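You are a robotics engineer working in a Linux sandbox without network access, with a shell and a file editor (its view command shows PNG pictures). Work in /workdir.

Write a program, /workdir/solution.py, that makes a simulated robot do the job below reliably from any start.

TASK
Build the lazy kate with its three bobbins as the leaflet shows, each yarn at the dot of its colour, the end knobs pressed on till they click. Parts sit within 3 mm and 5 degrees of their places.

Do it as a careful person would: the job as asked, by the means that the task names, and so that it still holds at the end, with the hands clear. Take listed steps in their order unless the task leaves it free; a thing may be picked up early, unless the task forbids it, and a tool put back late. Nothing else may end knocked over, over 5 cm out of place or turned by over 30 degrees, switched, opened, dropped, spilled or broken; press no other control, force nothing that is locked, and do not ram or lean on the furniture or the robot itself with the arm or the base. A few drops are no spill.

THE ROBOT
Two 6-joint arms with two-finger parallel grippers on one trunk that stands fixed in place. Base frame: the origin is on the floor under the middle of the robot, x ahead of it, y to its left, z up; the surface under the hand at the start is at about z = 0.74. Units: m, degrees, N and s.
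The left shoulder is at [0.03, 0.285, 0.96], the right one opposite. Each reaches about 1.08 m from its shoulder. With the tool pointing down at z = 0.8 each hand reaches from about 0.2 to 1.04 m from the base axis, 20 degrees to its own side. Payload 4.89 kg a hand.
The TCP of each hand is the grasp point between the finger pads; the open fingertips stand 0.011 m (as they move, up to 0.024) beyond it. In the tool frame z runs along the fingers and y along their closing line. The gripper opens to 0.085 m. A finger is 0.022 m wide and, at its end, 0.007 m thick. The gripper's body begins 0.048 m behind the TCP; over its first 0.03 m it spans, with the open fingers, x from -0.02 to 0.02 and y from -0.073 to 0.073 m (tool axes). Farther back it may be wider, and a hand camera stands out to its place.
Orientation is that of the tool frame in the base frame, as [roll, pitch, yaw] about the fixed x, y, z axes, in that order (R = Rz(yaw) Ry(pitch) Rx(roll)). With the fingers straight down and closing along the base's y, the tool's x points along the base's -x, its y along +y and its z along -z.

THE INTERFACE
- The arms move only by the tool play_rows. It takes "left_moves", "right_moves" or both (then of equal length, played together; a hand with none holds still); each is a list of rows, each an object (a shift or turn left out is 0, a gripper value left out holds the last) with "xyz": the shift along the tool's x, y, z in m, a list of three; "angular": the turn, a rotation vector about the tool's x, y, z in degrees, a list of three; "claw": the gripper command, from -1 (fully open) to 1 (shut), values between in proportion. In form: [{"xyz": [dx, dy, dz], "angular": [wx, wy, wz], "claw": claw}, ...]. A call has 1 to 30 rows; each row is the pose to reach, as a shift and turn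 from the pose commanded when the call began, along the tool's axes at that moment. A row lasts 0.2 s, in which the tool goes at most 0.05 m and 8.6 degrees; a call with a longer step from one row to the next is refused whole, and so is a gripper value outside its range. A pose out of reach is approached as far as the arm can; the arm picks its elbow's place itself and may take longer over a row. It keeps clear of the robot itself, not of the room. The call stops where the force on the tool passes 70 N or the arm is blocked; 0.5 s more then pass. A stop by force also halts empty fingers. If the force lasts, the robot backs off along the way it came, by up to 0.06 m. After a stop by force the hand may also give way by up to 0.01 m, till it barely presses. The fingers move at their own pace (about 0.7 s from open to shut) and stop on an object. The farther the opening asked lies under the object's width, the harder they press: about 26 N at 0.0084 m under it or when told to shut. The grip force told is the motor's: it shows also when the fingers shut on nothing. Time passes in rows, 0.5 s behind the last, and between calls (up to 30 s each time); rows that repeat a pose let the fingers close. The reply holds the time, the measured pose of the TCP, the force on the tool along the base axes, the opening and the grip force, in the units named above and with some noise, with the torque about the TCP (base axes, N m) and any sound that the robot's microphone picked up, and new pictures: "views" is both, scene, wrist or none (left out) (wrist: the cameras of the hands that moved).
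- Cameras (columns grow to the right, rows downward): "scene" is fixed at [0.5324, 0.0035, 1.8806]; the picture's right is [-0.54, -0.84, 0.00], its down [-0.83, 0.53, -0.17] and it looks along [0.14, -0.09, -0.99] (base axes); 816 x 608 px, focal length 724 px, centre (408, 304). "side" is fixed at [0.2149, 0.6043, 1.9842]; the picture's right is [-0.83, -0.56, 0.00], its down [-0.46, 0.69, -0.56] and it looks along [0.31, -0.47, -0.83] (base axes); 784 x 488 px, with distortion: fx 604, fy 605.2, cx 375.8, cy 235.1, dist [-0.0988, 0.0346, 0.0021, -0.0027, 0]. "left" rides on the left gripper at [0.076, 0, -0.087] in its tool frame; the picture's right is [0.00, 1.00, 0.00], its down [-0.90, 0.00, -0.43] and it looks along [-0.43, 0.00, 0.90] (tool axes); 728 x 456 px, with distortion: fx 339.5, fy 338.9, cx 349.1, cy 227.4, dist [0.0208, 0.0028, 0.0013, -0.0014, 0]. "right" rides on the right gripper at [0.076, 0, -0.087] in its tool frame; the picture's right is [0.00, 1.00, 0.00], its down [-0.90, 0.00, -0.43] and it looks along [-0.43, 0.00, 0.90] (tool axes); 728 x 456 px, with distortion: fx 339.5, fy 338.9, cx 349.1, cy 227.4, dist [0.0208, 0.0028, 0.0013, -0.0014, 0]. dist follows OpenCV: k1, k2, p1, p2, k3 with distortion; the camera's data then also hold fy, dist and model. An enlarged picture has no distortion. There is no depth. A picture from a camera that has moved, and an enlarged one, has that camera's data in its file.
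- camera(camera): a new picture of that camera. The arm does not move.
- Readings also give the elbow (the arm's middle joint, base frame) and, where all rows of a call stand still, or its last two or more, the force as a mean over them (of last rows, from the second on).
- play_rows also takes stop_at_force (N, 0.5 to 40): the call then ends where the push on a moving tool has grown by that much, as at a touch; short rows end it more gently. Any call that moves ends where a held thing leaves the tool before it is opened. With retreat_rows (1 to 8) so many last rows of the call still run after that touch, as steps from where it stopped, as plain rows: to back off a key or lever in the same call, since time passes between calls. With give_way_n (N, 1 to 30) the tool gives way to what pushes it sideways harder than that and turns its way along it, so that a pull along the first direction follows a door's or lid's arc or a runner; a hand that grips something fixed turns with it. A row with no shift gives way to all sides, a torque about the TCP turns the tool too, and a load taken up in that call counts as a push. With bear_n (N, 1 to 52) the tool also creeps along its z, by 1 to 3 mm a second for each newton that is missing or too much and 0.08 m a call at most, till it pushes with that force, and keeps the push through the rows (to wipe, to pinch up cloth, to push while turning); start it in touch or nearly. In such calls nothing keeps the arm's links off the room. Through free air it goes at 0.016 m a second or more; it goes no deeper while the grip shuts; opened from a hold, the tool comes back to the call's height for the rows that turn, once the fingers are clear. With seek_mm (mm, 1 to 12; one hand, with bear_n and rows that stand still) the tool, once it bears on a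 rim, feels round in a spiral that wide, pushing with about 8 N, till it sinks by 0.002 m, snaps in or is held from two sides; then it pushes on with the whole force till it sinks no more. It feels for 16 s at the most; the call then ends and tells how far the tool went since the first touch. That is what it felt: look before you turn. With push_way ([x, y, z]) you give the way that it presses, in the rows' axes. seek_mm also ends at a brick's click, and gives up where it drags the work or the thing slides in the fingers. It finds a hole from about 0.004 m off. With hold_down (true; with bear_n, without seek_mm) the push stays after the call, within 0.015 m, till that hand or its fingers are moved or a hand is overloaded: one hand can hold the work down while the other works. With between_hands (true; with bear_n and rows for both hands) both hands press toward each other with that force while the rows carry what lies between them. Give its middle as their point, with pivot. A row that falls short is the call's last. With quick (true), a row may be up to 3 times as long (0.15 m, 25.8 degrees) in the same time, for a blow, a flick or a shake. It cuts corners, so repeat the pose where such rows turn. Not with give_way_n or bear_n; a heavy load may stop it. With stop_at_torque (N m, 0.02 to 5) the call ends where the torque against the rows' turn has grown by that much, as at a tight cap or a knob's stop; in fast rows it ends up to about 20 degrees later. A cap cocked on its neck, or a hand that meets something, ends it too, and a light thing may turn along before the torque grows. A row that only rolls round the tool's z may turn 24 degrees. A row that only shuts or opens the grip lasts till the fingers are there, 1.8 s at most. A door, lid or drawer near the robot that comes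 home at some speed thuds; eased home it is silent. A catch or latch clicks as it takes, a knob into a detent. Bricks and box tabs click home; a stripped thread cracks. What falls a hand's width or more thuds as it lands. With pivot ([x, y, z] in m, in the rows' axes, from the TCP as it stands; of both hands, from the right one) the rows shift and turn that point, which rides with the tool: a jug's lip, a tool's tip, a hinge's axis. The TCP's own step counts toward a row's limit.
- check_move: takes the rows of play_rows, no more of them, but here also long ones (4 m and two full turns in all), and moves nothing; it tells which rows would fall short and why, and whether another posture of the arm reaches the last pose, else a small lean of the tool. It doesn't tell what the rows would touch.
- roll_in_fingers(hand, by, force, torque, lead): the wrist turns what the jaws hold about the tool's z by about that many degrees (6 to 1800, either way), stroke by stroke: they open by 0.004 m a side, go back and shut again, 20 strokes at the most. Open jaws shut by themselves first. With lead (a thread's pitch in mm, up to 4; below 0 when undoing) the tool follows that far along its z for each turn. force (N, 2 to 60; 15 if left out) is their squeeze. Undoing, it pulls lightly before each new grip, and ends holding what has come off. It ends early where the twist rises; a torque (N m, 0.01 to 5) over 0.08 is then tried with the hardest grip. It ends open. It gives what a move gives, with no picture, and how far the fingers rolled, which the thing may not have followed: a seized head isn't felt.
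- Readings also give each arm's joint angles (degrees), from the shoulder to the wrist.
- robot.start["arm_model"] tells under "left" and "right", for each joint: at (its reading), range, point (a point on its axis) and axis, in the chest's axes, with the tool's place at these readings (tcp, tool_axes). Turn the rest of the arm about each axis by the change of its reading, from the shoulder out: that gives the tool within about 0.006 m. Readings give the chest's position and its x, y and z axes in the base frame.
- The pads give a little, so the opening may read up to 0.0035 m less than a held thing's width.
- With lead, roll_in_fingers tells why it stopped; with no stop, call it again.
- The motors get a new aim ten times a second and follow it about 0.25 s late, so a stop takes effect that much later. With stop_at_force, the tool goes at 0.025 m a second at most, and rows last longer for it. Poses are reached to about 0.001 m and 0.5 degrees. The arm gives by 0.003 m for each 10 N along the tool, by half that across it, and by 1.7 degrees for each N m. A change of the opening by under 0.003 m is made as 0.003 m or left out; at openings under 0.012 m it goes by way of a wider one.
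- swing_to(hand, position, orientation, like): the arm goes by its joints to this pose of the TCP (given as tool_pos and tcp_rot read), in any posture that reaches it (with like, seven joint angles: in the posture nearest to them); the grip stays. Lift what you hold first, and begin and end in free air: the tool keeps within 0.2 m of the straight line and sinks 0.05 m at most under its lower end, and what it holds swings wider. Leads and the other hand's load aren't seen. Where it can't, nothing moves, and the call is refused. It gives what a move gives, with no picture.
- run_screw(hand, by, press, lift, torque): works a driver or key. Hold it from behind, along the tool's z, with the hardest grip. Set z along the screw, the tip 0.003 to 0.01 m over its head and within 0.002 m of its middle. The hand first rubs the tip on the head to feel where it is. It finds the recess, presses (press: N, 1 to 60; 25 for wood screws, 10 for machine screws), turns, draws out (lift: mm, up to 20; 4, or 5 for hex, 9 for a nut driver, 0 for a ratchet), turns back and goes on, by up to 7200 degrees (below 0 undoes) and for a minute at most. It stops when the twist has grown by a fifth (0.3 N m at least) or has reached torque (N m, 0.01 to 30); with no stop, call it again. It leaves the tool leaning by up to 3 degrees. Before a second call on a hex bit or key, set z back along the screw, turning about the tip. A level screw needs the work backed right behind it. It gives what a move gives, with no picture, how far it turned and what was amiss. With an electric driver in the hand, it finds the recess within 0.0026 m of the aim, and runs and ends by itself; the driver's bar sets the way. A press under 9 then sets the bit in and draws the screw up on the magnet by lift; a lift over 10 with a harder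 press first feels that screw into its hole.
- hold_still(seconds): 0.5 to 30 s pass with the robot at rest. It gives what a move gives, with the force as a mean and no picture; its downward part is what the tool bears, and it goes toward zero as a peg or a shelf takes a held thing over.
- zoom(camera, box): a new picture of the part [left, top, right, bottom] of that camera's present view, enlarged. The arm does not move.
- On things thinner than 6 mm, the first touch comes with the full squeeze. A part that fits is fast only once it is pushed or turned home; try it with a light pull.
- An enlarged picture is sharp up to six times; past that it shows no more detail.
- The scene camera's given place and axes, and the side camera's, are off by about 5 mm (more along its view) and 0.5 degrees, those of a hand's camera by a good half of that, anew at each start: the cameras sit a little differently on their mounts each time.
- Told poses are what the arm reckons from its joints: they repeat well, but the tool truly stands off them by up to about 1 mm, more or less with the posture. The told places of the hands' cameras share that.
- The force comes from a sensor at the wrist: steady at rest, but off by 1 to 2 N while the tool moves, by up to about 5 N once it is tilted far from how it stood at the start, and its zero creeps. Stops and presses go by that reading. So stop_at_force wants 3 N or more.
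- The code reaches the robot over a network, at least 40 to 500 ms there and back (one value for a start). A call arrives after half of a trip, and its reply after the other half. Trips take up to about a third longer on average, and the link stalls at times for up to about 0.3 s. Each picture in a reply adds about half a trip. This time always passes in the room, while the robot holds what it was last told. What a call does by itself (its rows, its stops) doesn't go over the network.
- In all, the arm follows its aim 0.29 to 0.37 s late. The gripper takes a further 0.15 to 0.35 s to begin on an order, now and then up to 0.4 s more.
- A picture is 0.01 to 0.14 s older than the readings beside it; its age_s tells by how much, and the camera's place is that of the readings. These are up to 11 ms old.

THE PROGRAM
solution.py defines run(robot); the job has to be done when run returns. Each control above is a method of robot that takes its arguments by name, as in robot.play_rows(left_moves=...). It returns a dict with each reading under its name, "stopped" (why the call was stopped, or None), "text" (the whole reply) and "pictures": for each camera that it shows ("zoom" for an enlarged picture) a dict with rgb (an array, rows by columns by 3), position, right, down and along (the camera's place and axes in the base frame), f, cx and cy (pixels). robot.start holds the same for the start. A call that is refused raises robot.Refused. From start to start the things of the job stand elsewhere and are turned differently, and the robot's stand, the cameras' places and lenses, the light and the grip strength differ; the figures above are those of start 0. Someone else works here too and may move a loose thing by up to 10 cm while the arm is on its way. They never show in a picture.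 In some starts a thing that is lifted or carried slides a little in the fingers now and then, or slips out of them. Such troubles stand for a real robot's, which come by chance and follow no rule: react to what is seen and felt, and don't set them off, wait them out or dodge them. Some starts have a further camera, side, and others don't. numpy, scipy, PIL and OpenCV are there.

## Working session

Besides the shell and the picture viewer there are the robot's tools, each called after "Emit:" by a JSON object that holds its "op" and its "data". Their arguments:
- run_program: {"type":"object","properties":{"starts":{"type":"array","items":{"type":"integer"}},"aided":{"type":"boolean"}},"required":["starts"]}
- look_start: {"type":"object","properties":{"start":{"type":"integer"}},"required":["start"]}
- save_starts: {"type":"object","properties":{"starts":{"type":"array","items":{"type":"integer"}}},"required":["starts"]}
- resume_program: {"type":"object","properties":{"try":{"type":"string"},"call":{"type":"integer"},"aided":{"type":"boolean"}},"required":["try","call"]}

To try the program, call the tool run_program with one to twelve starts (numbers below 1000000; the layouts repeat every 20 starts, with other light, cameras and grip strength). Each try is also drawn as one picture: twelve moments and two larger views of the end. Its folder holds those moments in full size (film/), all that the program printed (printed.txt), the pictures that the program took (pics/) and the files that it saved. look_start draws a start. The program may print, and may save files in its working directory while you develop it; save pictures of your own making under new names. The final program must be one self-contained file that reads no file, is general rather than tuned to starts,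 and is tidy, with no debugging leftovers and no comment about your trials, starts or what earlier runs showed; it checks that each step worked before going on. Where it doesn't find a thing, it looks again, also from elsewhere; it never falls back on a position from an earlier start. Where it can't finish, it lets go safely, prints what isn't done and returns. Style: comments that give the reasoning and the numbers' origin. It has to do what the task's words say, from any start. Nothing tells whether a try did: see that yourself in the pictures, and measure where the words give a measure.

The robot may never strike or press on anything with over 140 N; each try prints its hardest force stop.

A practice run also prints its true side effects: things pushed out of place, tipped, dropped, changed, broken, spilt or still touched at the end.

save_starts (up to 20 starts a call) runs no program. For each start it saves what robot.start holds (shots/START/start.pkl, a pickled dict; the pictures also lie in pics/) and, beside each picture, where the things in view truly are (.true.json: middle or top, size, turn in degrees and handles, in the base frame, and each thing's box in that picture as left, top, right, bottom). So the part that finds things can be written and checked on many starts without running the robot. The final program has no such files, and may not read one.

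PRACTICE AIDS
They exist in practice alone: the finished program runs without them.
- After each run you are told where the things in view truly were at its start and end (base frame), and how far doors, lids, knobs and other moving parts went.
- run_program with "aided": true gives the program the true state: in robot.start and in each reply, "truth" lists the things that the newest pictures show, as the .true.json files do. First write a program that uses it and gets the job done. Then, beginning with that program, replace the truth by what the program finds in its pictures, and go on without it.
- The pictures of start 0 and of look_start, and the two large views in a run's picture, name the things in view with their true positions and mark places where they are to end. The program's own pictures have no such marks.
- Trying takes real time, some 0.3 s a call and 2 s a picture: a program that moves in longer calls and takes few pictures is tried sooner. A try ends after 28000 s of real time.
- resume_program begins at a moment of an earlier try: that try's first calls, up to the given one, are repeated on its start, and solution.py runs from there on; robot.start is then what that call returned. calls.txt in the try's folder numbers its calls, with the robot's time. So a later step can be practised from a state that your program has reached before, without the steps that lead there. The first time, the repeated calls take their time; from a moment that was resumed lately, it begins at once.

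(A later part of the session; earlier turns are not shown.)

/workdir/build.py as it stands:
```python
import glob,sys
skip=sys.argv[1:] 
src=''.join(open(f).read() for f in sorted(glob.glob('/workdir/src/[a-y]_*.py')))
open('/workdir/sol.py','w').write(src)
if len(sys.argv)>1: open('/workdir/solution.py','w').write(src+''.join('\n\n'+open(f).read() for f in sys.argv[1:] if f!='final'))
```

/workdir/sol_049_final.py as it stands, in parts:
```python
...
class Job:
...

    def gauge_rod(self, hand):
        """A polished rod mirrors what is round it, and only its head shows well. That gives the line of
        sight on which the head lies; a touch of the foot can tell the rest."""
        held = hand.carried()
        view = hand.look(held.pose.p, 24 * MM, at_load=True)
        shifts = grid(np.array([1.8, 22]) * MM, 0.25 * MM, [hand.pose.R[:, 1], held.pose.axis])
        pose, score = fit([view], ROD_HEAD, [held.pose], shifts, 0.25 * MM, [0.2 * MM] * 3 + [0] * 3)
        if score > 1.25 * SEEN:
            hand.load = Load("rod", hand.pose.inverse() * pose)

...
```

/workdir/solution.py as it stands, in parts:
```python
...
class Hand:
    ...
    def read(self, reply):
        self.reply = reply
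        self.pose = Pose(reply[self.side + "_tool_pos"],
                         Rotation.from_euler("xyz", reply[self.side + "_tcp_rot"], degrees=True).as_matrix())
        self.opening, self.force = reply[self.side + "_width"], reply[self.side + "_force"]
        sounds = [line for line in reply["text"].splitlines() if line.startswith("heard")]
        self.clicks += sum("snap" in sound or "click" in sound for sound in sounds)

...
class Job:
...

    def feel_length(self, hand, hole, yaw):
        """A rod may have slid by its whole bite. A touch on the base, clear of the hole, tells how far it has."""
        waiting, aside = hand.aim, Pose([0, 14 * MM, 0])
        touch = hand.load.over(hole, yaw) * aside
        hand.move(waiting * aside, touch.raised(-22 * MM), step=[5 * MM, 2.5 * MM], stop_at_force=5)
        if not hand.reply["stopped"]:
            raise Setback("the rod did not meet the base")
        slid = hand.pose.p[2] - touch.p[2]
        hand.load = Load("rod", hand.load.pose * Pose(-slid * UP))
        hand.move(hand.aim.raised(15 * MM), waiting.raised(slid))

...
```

```bash
cd /workdir && cp sol_049_final.py solution.py; for d in runs/058_*; do echo "== $d"; grep -h "SLIDE\|feel_length \[\|  gauge_rod \[\|lower depth\|TRUTH\|fit gauge_rod\|  gauge_foot \[\|!!" $d/log.txt | sed 's/    fit gauge_rod \([0-9.-]*\).*/s\1/; s/ of 35.0 off.*//; s/  */ /g; s/TRUTH steel rod/T/; s/feel_length/fl/; s/gauge_rod/g/' | tr '\n' ' ' | sed 's/SLIDE/\nSLIDE/g'; echo; done; grep -h " feel_length \[ 0" runs/058_start393/log.txt | cut -c1-200 | head -4
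```

```text
== runs/058_start379

SLIDE 26 w 0.006  l 86.1 fl [ 0.5879 -0.0049 0.8749] e [ 0.2 0.1 49. ] [0.1 0.2 0. ] F [0.4, 0.0, 0.7] w 0.006 {'stop_at_force': 5} ["stopped in row 17 (left hand): the force on the tool changed by as much as was asked; the commanded pose now lies on the row's line, as far along as the tool go"]  l 88.0 fl [ 0.5879 -0.0186 0.9787] e [-0.4 -0.3 0.3] [-0. -0.1 -0. ] F [0.0, 0.0, -1.2] w 0.006   fl [ 0.4 0. -0.1]  T d [ 0. -0.1 -0.9] tilt 0 s0.27  g [ 0.5 -0.2 0.7]  lower depth 22.8 
SLIDE 12 w 0.0081  l 124.1 fl [ 0.6612 -0.0648 0.8734] e [-0.3 -0.1 35. ] [-0.1 -0. 0. ] F [0.5, 0.3, 0.9] w 0.0081 {'stop_at_force': 5} ["stopped in row 23 (left hand): the force on the tool changed by as much as was asked; the commanded pose now lies on the row's line, as far along as the tool go"]  l 125.8 fl [ 0.6613 -0.0789 0.9633] e [-0.5 0.2 -0. ] [-0. -0. 0.] F [0.7, -0.3, -1.3] w 0.0081   fl [ 0.3 0. -15.6]  T d [ 0.6 -0.2 -0.1] tilt 0 s0.47  g [ 0.4 -0.3 -15.5]  lower depth 22.1 
SLIDE 34 w 0.006  r 168.1 fl [ 0.7331 -0.1224 0.8735] e [ 0.9 -2. 56.9] [-0.1 -0.1 0.1] F [0.4, -0.4, 0.3] w 0.006 {'stop_at_force': 5} ["stopped in row 14 (right hand): the force on the tool changed by as much as was asked; the commanded pose now lies on the row's line, as far along as the tool g"]  r 169.8 fl [ 0.7335 -0.1391 0.9852] e [-0.9 -0.4 -0.1] [0. 0.3 0.1] F [0.0, 0.3, -1.5] w 0.006   fl [-1.1 0. 6.4]  T d [ 0.3 -1.5 -0.3] tilt 1 s0.28  g [-1.1 0.2 6.9]  lower depth 22.4 
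== runs/058_start386

SLIDE 12 w 0.0081  l 72.4 fl [0.6508 0.0313 0.874 ] e [ 0.7 0.2 35. ] [0.1 0. 0. ] F [0.2, -0.2, -0.3] w 0.0081 {'stop_at_force': 5} ["stopped in row 22 (left hand): the force on the tool changed by as much as was asked; the commanded pose now lies on the row's line, as far along as the tool go"]  l 73.7 fl [0.6512 0.0171 0.964 ] e [-0.1 0.7 0.1] [0.1 0.1 0. ] F [0.1, 0.4, -1.1] w 0.0081   fl [ -0. 0. -15.3]  T d [ 1. 0.1 -0.6] tilt 0 s0.44  g [ -0. 0.2 -15.3]  lower depth 22.2 
SLIDE 40 w 0.0061  l 99.0 fl [0.7441 0.0147 0.8741] e [ 0.7 0.4 63. ] [-0.2 -0.1 -0. ] F [1.0, 0.2, 0.5] w 0.0061 {'stop_at_force': 5} ["stopped in row 12 (left hand): the force on the tool changed by as much as was asked; the commanded pose now lies on the row's line, as far along as the tool go"]  l 100.3 fl [0.7441 0.0008 0.9921] e [-0.7 -0.2 -0.6] [ 0.3 0.3 -0. ] F [0.1, 0.3, -1.0] w 0.0061   fl [-0.3 0. 12.8]  T d [ 1.3 0.1 -0.3] tilt 1 s0.36  g [-0.2 0.2 12.4]  lower depth 21.9 
SLIDE 34 w 0.0061  l 130.8 fl [ 0.8312 -0.0019 0.873 ] e [ 0.8 0.2 57.2] [-0.1 0.3 -0.2] F [0.9, -0.8, 0.0] w 0.0061 {'stop_at_force': 5} ["stopped in row 14 (left hand): the force on the tool changed by as much as was asked; the commanded pose now lies on the row's line, as far along as the tool go"]  l 132.1 fl [ 0.8315 -0.0158 0.9849] e [-0.5 -0.1 -0.3] [-0.1 0.1 0.4] F [0.4, -1.2, -1.5] w 0.0061   fl [-4.8 0. 7.4]  T d [ 1.1 0. -0.6] tilt 1 s0.20  g [-4.8 0. 7.4]  lower depth 22.2 
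== runs/058_start388

SLIDE 12 w 0.0081  r 78.9 fl [ 0.7604 -0.1396 0.8742] e [-0.4 -0.9 34.8] [-0. -0.1 -0. ] F [1.5, -0.2, 0.0] w 0.0081 {'stop_at_force': 5} ["stopped in row 23 (right hand): the force on the tool changed by as much as was asked; the commanded pose now lies on the row's line, as far along as the tool g"]  r 80.3 fl [ 0.7598 -0.1545 0.9638] e [ 1. 0.2 -0.2] [-0. 0. -0.] F [1.2, -0.1, -1.0] w 0.0081   fl [ -0.1 0. -14.8]  T d [-0.2 0.3 -0.6] tilt 0 s0.45  g [ 0. 0.8 -15.2]  lower depth 21.6 
SLIDE 30 w 0.0061  l 113.5 fl [ 0.7336 -0.049 0.8735] e [ 0.2 0.4 53. ] [-0. 0. -0.1] F [-0.3, 0.5, 0.3] w 0.0061 {'stop_at_force': 5} ["stopped in row 16 (left hand): the force on the tool changed by as much as was asked; the commanded pose now lies on the row's line, as far along as the tool go"]  l 114.9 fl [ 0.7339 -0.0624 0.9815] e [-0.3 0.4 -0.5] [-0. 0. -0.1] F [0.5, 0.6, 0.2] w 0.0061   fl [-0.1 0. 2.7]  T d [-0.3 0. -1.7] tilt 0 s0.25  g [-0.1 0. 2.7]  lower depth 22.1 
SLIDE 0 w 0.0081  l 145.9 fl [0.7068 0.0421 0.8734] e [ 0.3 -0.3 23.1] [ 0. 0.1 -0.1] F [1.2, 0.2, 1.0] w 0.0081 {'stop_at_force': 5} ["stopped in row 28 (left hand): the force on the tool changed by as much as was asked; the commanded pose now lies on the row's line, as far along as the tool go"]  l 147.4 fl [0.707 0.0283 0.9514] e [-0.8 0.3 0.5] [ 0.1 0.2 -0.1] F [0.4, 0.0, -0.3] w 0.0081   fl [ -0.7 0. -27.3]  T d [-0.3 0.4 -0.8] tilt 0 s0.44  g [ -0.7 0.5 -27. ]  lower depth 22.1 
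== runs/058_start390

SLIDE 26 w 0.0059  l 81.3 fl [0.7658 0.0758 0.8744] e [-0.2 -0.5 49.1] [ 0.1 -0. -0.3] F [-0.3, 0.5, -0.3] w 0.0059 {'stop_at_force': 5} ["stopped in row 16 (left hand): the force on the tool changed by as much as was asked; the commanded pose now lies on the row's line, as far along as the tool go"]  l 82.8 fl [0.7657 0.0616 0.9783] e [0.5 0.5 0.2] [0.1 0. 0.3] F [-0.1, 1.5, -1.7] w 0.0059   fl [-0.6 0. -0.6]  T d [-0.2 -0.2 -0.9] tilt 0 s0.29  g [-0.6 -0.7 0.1]  lower depth 22.6 
SLIDE 30 w 0.0059  l 112.2 fl [0.6803 0.1161 0.8741] e [ 0.4 -0.7 53.3] [0.2 0.1 0.2] F [0.7, 0.3, 0.4] w 0.0059 {'stop_at_force': 5} ["stopped in row 15 (left hand): the force on the tool changed by as much as was asked; the commanded pose now lies on the row's line, as far along as the tool go"]  l 113.8 fl [0.6802 0.1019 0.9821] e [-0.6 -0.1 -0.4] [ 0.1 0.1 -0.2] F [-0.2, 0.3, -1.2] w 0.0059   fl [0. 0. 3.3]  T d [-0.7 -0.1 -0.6] tilt 0 s0.32  g [ 0.1 -0.2 3.3]  lower depth 22.2 
SLIDE 12 w 0.0076  l 145.7 fl [0.5938 0.1561 0.8743] e [ 0.7 -0.1 34.7] [-0.1 0.3 0.2] F [0.1, 0.4, 0.0] w 0.0076 {'stop_at_force': 5} ["stopped in row 22 (left hand): the force on the tool changed by as much as was asked; the commanded pose now lies on the row's line, as far along as the tool go"]  l 147.2 fl [0.5937 0.142 0.9641] e [-1. -0.4 -0. ] [ 0.2 -0.1 -0.4] F [-1.2, 0.5, -1.2] w 0.0076   fl [ -0.3 0. -15.1]  T d [-1. 0.2 -0.8] tilt 0 s0.50  g [ -0.3 -0.5 -15.3]  lower depth 21.8 
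== runs/058_start393

SLIDE 40 w 0.006  l 68.3 fl [ 0.7207 -0.073 0.8729] e [ 0. 0.3 62.7] [ 0. -0.1 0.1] F [0.1, 0.1, 0.0] w 0.006 {'stop_at_force': 5} ["stopped in row 11 (left hand): the force on the tool changed by as much as was asked; the commanded pose now lies on the row's line, as far along as the tool go"]  l 69.6 fl [ 0.7206 -0.0865 0.9906] e [-0.2 0.4 -0.4] [-0. -0. -0.4] F [0.0, 0.0, -1.2] w 0.006   fl [ 0.3 0. 12.5]  T d [ 0.1 0.1 -1.3] tilt 0 s0.30  g [ 0.3 -0.7 13.8]  lower depth 23.2 
SLIDE 34 w 0.006  l 95.7 fl [ 0.6257 -0.0808 0.8736] e [-0.1 0.1 56.6] [-0.1 -0.1 0.1] F [0.5, -0.2, -0.3] w 0.006 {'stop_at_force': 5} ["stopped in row 14 (left hand): the force on the tool changed by as much as was asked; the commanded pose now lies on the row's line, as far along as the tool go"]  l 97.0 fl [ 0.6253 -0.0946 0.9852] e [-0.1 0.4 -0.4] [-0.1 0.1 0.1] F [0.3, 0.4, -1.6] w 0.006   fl [-0.2 0. 7.1]  T d [ 0.2 0.3 -1.3] tilt 0 s0.35  g [-0.1 -0.3 7. ]  lower depth 21.8 
SLIDE 12 w 0.008  l 124.2 fl [ 0.5314 -0.0884 0.8736] e [ 0.3 -0.5 34.8] [-0.2 -0. 0.1] F [-0.5, 0.1, 0.2] w 0.008 {'stop_at_force': 5} ["stopped in row 22 (left hand): the force on the tool changed by as much as was asked; the commanded pose now lies on the row's line, as far along as the tool go"]  l 125.6 fl [ 0.5313 -0.103 0.9634] e [-0.3 -0. -0.3] [ 0.6 -0.1 0.1] F [0.3, 0.0, -1.4] w 0.008   fl [ 0. 0. -14.7]  T d [ 0. 0.5 -1.2] tilt 1 s0.45  g [ 0.1 -0.8 -14.4]  lower depth 22.1 
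== runs/058_start397

SLIDE 30 w 0.0061  l 75.2 fl [ 0.8374 -0.0034 0.8728] e [ 0.6 0. 53.1] [-0.2 -0.2 -0.1] F [1.3, 0.6, 1.1] w 0.0061 {'stop_at_force': 5} ["stopped in row 17 (left hand): the force on the tool changed by as much as was asked; the commanded pose now lies on the row's line, as far along as the tool go"]  l 76.7 fl [ 0.8374 -0.0172 0.9811] e [-0.6 0.1 -0.4] [-0.1 0. -0. ] F [0.5, -0.1, -0.8] w 0.0061   fl [-5.5 0. 3.6]  T d [-0.3 0.4 -1.3] tilt 0 s0.34  g [-5.4 -0.8 4. ]  lower depth 22.7 
SLIDE 12 w 0.008  l 111.1 fl [0.7533 0.0267 0.8745] e [-0.5 -0.1 35. ] [ 0. -0.2 0.1] F [0.0, -0.7, 0.0] w 0.008 {'stop_at_force': 5} ["stopped in row 23 (left hand): the force on the tool changed by as much as was asked; the commanded pose now lies on the row's line, as far along as the tool go"]  l 112.6 fl [0.7528 0.0126 0.9645] e [ 0. 0.4 -0.6] [ 0.1 0. -0.4] F [-0.2, 0.1, -1.0] w 0.008   fl [ -0.2 0. -14.4]  T d [ 0.1 -0.1 -0.7] tilt 0 s0.37  g [ -0.2 -0.6 -14.3]  lower depth 22.0 
SLIDE 34 w 0.0061  l 140.2 fl [0.6638 0.0568 0.8735] e [-0.4 1. 56.8] [-0.1 -0.1 0.1] F [0.9, -0.9, 0.7] w 0.0061 {'stop_at_force': 5} ["stopped in row 14 (left hand): the force on the tool changed by as much as was asked; the commanded pose now lies on the row's line, as far along as the tool go"]  l 141.7 fl [0.6635 0.0432 0.9854] e [-0. -0.6 -0.1] [0. 0. 0.1] F [-0.6, -1.0, -1.1] w 0.0061   fl [0.2 0. 6.4]  T d [-0.7 0.4 -1.1] tilt 0 s0.39  g [ 0.2 -0.6 6. ]  lower depth 21.5 
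   l 68.3 feel_length [ 0.7207 -0.073   0.8729] e [ 0.   0.3 62.7] [ 0.  -0.1  0.1] F [0.1, 0.1, 0.0] w 0.006 {'stop_at_force': 5} ["stopped in row 11 (left hand): the force on the tool changed by as 
   l 69.6 feel_length [ 0.7206 -0.0865  0.9906] e [-0.2  0.4 -0.4] [-0.  -0.  -0.4] F [0.0, 0.0, -1.2] w 0.006  
    feel_length [ 0.3  0.  12.5]
   l 95.7 feel_length [ 0.6257 -0.0808  0.8736] e [-0.1  0.1 56.6] [-0.1 -0.1  0.1] F [0.5, -0.2, -0.3] w 0.006 {'stop_at_force': 5} ["stopped in row 14 (left hand): the force on the tool changed by a
```

```bash
cd /workdir && python build.py final && awk 'length>120' solution.py | wc -l && wc -l solution.py && diff <(cat sol_049_final.py) solution.py | head -300
```

```text
0
1861 solution.py
991c991
<         self.opening = reply[self.side + "_width"]
---
>         self.opening, self.force = reply[self.side + "_width"], reply[self.side + "_force"]
1041,1042c1041
<         force, torque = self.reply[self.side + "_force"], self.reply[self.side + "_wrist_torque"]
<         return np.array([force[2], torque @ self.pose.R[:, 1]])
---
>         return np.array([self.force[2], self.reply[self.side + "_wrist_torque"] @ self.pose.R[:, 1]])
1601a1601,1611
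>     def feel_length(self, hand, hole, yaw):
>         """A rod may have slid by its whole bite. A touch on the base, clear of the hole, tells how far it has."""
>         waiting, aside = hand.aim, Pose([0, 14 * MM, 0])
>         touch = hand.load.over(hole, yaw) * aside
>         hand.move(waiting * aside, touch.raised(-22 * MM), step=[5 * MM, 2.5 * MM], stop_at_force=5)
>         if not hand.reply["stopped"]:
>             raise Setback("the rod did not meet the base")
>         slid = hand.pose.p[2] - touch.p[2]
>         hand.load = Load("rod", hand.load.pose * Pose(-slid * UP))
>         hand.move(hand.aim.raised(15 * MM), waiting.raised(slid))
> 
1603,1604c1613,1614
<         """A polished rod mirrors what is round it, and only its head shows well. That gives the line of
<         sight on which the head lies; a touch of the foot can tell the rest."""
---
>         """A polished rod mirrors what is round it, and only its head shows well. That gives the line of sight on
>         which the head lies. It is sought close to the felt length, as gleams on the shaft look much like it."""
1606,1607c1616,1617
<         view = hand.look(held.pose.p, 24 * MM, at_load=True)
<         shifts = grid(np.array([1.8, 22]) * MM, 0.25 * MM, [hand.pose.R[:, 1], held.pose.axis])
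---
>         view = hand.look(held.pose.p, 18 * MM, at_load=True)
>         shifts = grid(np.array([1.8, 4]) * MM, 0.25 * MM, [hand.pose.R[:, 1], held.pose.axis])
1658a1669
>         free = hand.force[2]
1659a1671,1673
>         # A load that bears already would slide in the pads on the way down, with no rise of the force to stop at.
>         if hand.force[2] > free + 6:        # in free air the reading wanders by 2 N
>             raise Setback(f"the {hand.load.name} touched down too soon")
1671,1672c1685
<         """Stand a rod in its hole. Returns whether it went in."""
<         self.gauge_rod(hand)
---
>         """Stand a rod in its hole. Returns whether it was felt to reach the bottom."""
1673a1687,1689
>         hole = self.table.base(PLACES[place])
>         self.feel_length(hand, hole, yaw)
>         self.gauge_rod(hand)
1675c1691
<         entry = load.over(self.table.base(PLACES[place]) + turn(UP, yaw)[:, 0] * probe * 3 * MM, yaw)
---
>         entry = load.over(hole + turn(UP, yaw)[:, 0] * probe * 3 * MM, yaw)
1677,1678c1693,1694
<         sunk = self.lower(hand, entry, HOLE_DEPTH + 17 * MM)
<         if sunk > HOLE_DEPTH - 7 * MM:
---
>         sunk = self.lower(hand, entry, HOLE_DEPTH + 14 * MM)
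>         if abs(sunk - HOLE_DEPTH) < 9 * MM:     # from 12 mm deep on, a rod that is let go slides home
1680,1682c1696,1698
<         # The foot has met the base's top, which shows where on its line of sight the head truly is.
<         sight = load.pose.p - CAMERA_AT
<         hand.load = Load("rod", load.pose.shifted(sight * np.clip(sunk, -9 * MM, 6 * MM) / (sight @ load.pose.axis)))
---
>         if abs(sunk) < 6 * MM:      # the foot has met the top, which shows where on its line of sight the head truly is
>             sight = load.pose.p - CAMERA_AT
>             hand.load = Load("rod", load.pose.shifted(sight * sunk / (sight @ load.pose.axis)))
```

```bash
cd /workdir && cp solution.py sol_059_final.py && rm -rf src_059 && cp -r src src_059 && python -c "import ast;ast.parse(open('solution.py').read())" && sed -n 1590,1730p solution.py
```

```text
        middle = Pose(slid[0](held.shape.middle))
        for ticks in (-4, -3, -2, -1, 1, 2, 3, 4):      # a tick moves its rim by 2 mm
            by = ticks * min(0.075, 2 * MM / np.linalg.norm(held.shape.half[::2]))
            tipped = middle.nudged(np.r_[0, 0, 0, closing * by]) * middle.inverse() * slid[0]
            tipped, _ = search([view], shape, [tipped], grid(np.array([6, 0, 2]) * MM, 0.8 * MM, ways), 0.8 * MM)
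            fits.append(fitted(tipped, [1.2, 0.4, 1.2], 0.86))
        pose, score = max(fits, key=lambda found: found[1])
        if score < SEEN:
            raise Setback(f"the {held.name} is not seen clearly in the fingers")
        hand.load = Load(held.name, hand.pose.inverse() * pose)

    def feel_length(self, hand, hole, yaw):
        """A rod may have slid by its whole bite. A touch on the base, clear of the hole, tells how far it has."""
        waiting, aside = hand.aim, Pose([0, 14 * MM, 0])
        touch = hand.load.over(hole, yaw) * aside
        hand.move(waiting * aside, touch.raised(-22 * MM), step=[5 * MM, 2.5 * MM], stop_at_force=5)
        if not hand.reply["stopped"]:
            raise Setback("the rod did not meet the base")
        slid = hand.pose.p[2] - touch.p[2]
        hand.load = Load("rod", hand.load.pose * Pose(-slid * UP))
        hand.move(hand.aim.raised(15 * MM), waiting.raised(slid))

    def gauge_rod(self, hand):
        """A polished rod mirrors what is round it, and only its head shows well. That gives the line of sight on
        which the head lies. It is sought close to the felt length, as gleams on the shaft look much like it."""
        held = hand.carried()
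        view = hand.look(held.pose.p, 18 * MM, at_load=True)
        shifts = grid(np.array([1.8, 4]) * MM, 0.25 * MM, [hand.pose.R[:, 1], held.pose.axis])
        pose, score = fit([view], ROD_HEAD, [held.pose], shifts, 0.25 * MM, [0.2 * MM] * 3 + [0] * 3)
        if score > 1.25 * SEEN:
            hand.load = Load("rod", hand.pose.inverse() * pose)

    def gauge_foot(self, hand, waiting):
        """Measure a rod's slant between the pads on its foot. That shows but faintly against the
        wood, so it is seen against two patches of it, to either side of the hole."""
        load, views = hand.load, []
        for side in (-1, 1):
            hand.move(waiting * Pose([0, side * 14 * MM, 0]))
            view = hand.look(hand.pose(load.foot), 24 * MM, at_load=True)
            view.camera, view.blockers = hand.pose.inverse() * view.camera, []      # the foot rests in the tool frame
            views.append(view)
        shifts = grid(np.array([16, 1.5]) * MM, 0.3 * MM, load.pose.R.T[:2])
        pose, score = search(views, ROD_FOOT, [load.pose], shifts, 0.3 * MM)
        if score > 1.5 * SEEN:
            axis = load.pose.p - pose(-ROD.height * UP)
            hand.load = Load("rod", Pose(load.pose.p, swing(load.pose.axis, axis) @ load.pose.R))

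    def bare_length(self, place):
        """How much of the rod still shows."""
        return TOPS["rod"] - max([0] + [pose.p[2] for (name, at), pose in self.table.built.items()
                                        if name != "rod" and (at == place or name == "bar")])

    def stance(self, hand, load, place):
        """Where to hold a load so that the camera sees both it and its place: (overreach, yaw, tool pose).

        A rod waits 55 mm over its hole; the rest 30 mm over the rod's tip and 35 mm aside."""
        base, stances = self.table.base, []
        yaws = sorted(range(90, -91, -30), key=lambda yaw: abs(yaw - self.favoured))
        for yaw in [half_turn(heading(base.R[:, 0]))] if load.kind == "bar" else yaws:
            over = load.over(base(PLACES[place] + (55 * MM if load.kind == "rod" else TOPS["rod"] + 30 * MM) * UP), yaw)
            inward = np.copysign(1, turn(UP, yaw)[:, 1] @ (hand.shoulder - base.p))
            aside = {"rod": [0, 0, 0], "bar": [0, 48 * inward, 0]}.get(load.kind, [35, 0, 0])
            waiting = over.shifted(turn(UP, yaw) @ aside * MM)
            stances.append((max(hand.overreach(over), hand.overreach(waiting)), yaw, waiting))
        return min(stances, key=lambda stance: stance[0])

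    def sight_tip(self, hand, place):
        """Measure a rod's tip, and take the base to stand right under it."""
        known, length = self.table.base * Pose(PLACES[place] + TOPS["rod"] * UP), min(self.bare_length(place), 45 * MM)
        view = hand.look([known.p, known(-length * UP)], 14 * MM)
        doubt = [2 * MM, 2 * MM, 0.3 * MM, 0.5, 0.5, 0]
        tip, score = fit([view], rod_top(length), [known], grid(5 * MM, 0.4 * MM), 0.4 * MM, doubt)
        if score < 0.75 * SEEN:     # it mirrors the wood round it
            raise Setback("a rod's tip is not where it should be")
        self.table.base = self.table.base.shifted((tip.p - known.p) * [1, 1, 0])
        return tip.p

    def poise(self, hand, entry, within):
        """Come to rest, lined up, a little over the pose in which the load enters."""
        free = hand.force[2]
        hand.move(entry.raised(22 * MM), entry.raised(12 * MM), step=[FAST, 10 * MM])
        # A load that bears already would slide in the pads on the way down, with no rise of the force to stop at.
        if hand.force[2] > free + 6:        # in free air the reading wanders by 2 N
            raise Setback(f"the {hand.load.name} touched down too soon")
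        hand.line_up(entry, hand.load.foot, within)

    def lower(self, hand, entry, depth):
        """Feel the load down to depth under entry at the most, slowly where chamfers meet. Returns how far it sank."""
        over = hand.pose.p[2] - entry.p[2]
        stages = (2 * MM, 4 * MM), (-min(6 * MM, depth), 1.6 * MM), (-depth, 5 * MM if depth > 40 * MM else 2.5 * MM)
        levels, steps = zip(*[(level, step) for level, step in stages if level < over])
        hand.move(*[hand.aim.raised(level - over) for level in levels], step=steps, stop_at_force=7)
        return entry.p[2] - hand.pose.p[2]

    def plant(self, hand, place, yaw, probe):
        """Stand a rod in its hole. Returns whether it was felt to reach the bottom."""
        self.sight_base(hand, self.table.base(PLACES[place]), 75 * MM)
        hole = self.table.base(PLACES[place])
        self.feel_length(hand, hole, yaw)
        self.gauge_rod(hand)
        load, waiting = hand.load, hand.aim
        entry = load.over(hole + turn(UP, yaw)[:, 0] * probe * 3 * MM, yaw)
        self.poise(hand, entry, 0.6 * MM)
        sunk = self.lower(hand, entry, HOLE_DEPTH + 14 * MM)
        if abs(sunk - HOLE_DEPTH) < 9 * MM:     # from 12 mm deep on, a rod that is let go slides home
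            return True
        if abs(sunk) < 6 * MM:      # the foot has met the top, which shows where on its line of sight the head truly is
            sight = load.pose.p - CAMERA_AT
            hand.load = Load("rod", load.pose.shifted(sight * sunk / (sight @ load.pose.axis)))
        hand.move(hand.aim.raised(40 * MM), step=15 * MM)
        self.gauge_foot(hand, waiting)
        return False

    def thread(self, hand, place, yaw, probe):
        """Lead a part down its rod as far as the hand has room. Returns whether it went on."""
        self.gauge(hand)
        load, tip = hand.load, self.sight_tip(hand, place)
        # How far off its bore still finds the tip, whose flat end has a radius of 1.8 mm.
        play = (1.3 if load.kind == "knob" else 3) * MM
        entry, depth = load.over(tip + turn(UP, yaw)[:, 0] * probe * play, yaw), self.bare_length(place) + MM
        while depth > 5 * MM and clearance(entry.raised(-depth), opening_for(load), self.table.kate()) < 2.5 * MM:
            depth -= 2 * MM
        self.poise(hand, entry, 0.3 * play)
        needed = min(depth - 3 * MM, (8 if load.kind == "knob" else 20) * MM)       # a knob meets its catch 11 mm down
        return self.lower(hand, entry, depth) > needed

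    def bridge(self, hand, place, yaw, probe):
        """Lay the bar over the three rods. Returns whether it went on.

        Its holes find a tip from 1.5 mm off, and each tip has 1.2 mm of play. So all three are
        measured, from higher up and farther aside, where the hand hides none of them."""
        waiting, (along, across, _) = hand.aim, turn(UP, yaw).T
        aside = across * np.copysign(55 * MM, across @ (waiting.p - self.table.base.p))
        hand.move(hand.within_reach(waiting.shifted(aside + 0.115 * UP)))
        tips = np.array([self.sight_tip(hand, each) for each in range(3)])
        row = turn(UP, heading(tips[2] - tips[0]))
        middles = tips @ row - PLACES       # where each tip would have the bar's middle, in the row's axes
        middle = row @ (middles.min(axis=0) + middles.max(axis=0)) / 2

        # The tip under the camera and the bar, seen together from close by, tie the row to the hand.
        hand.move(waiting)
```

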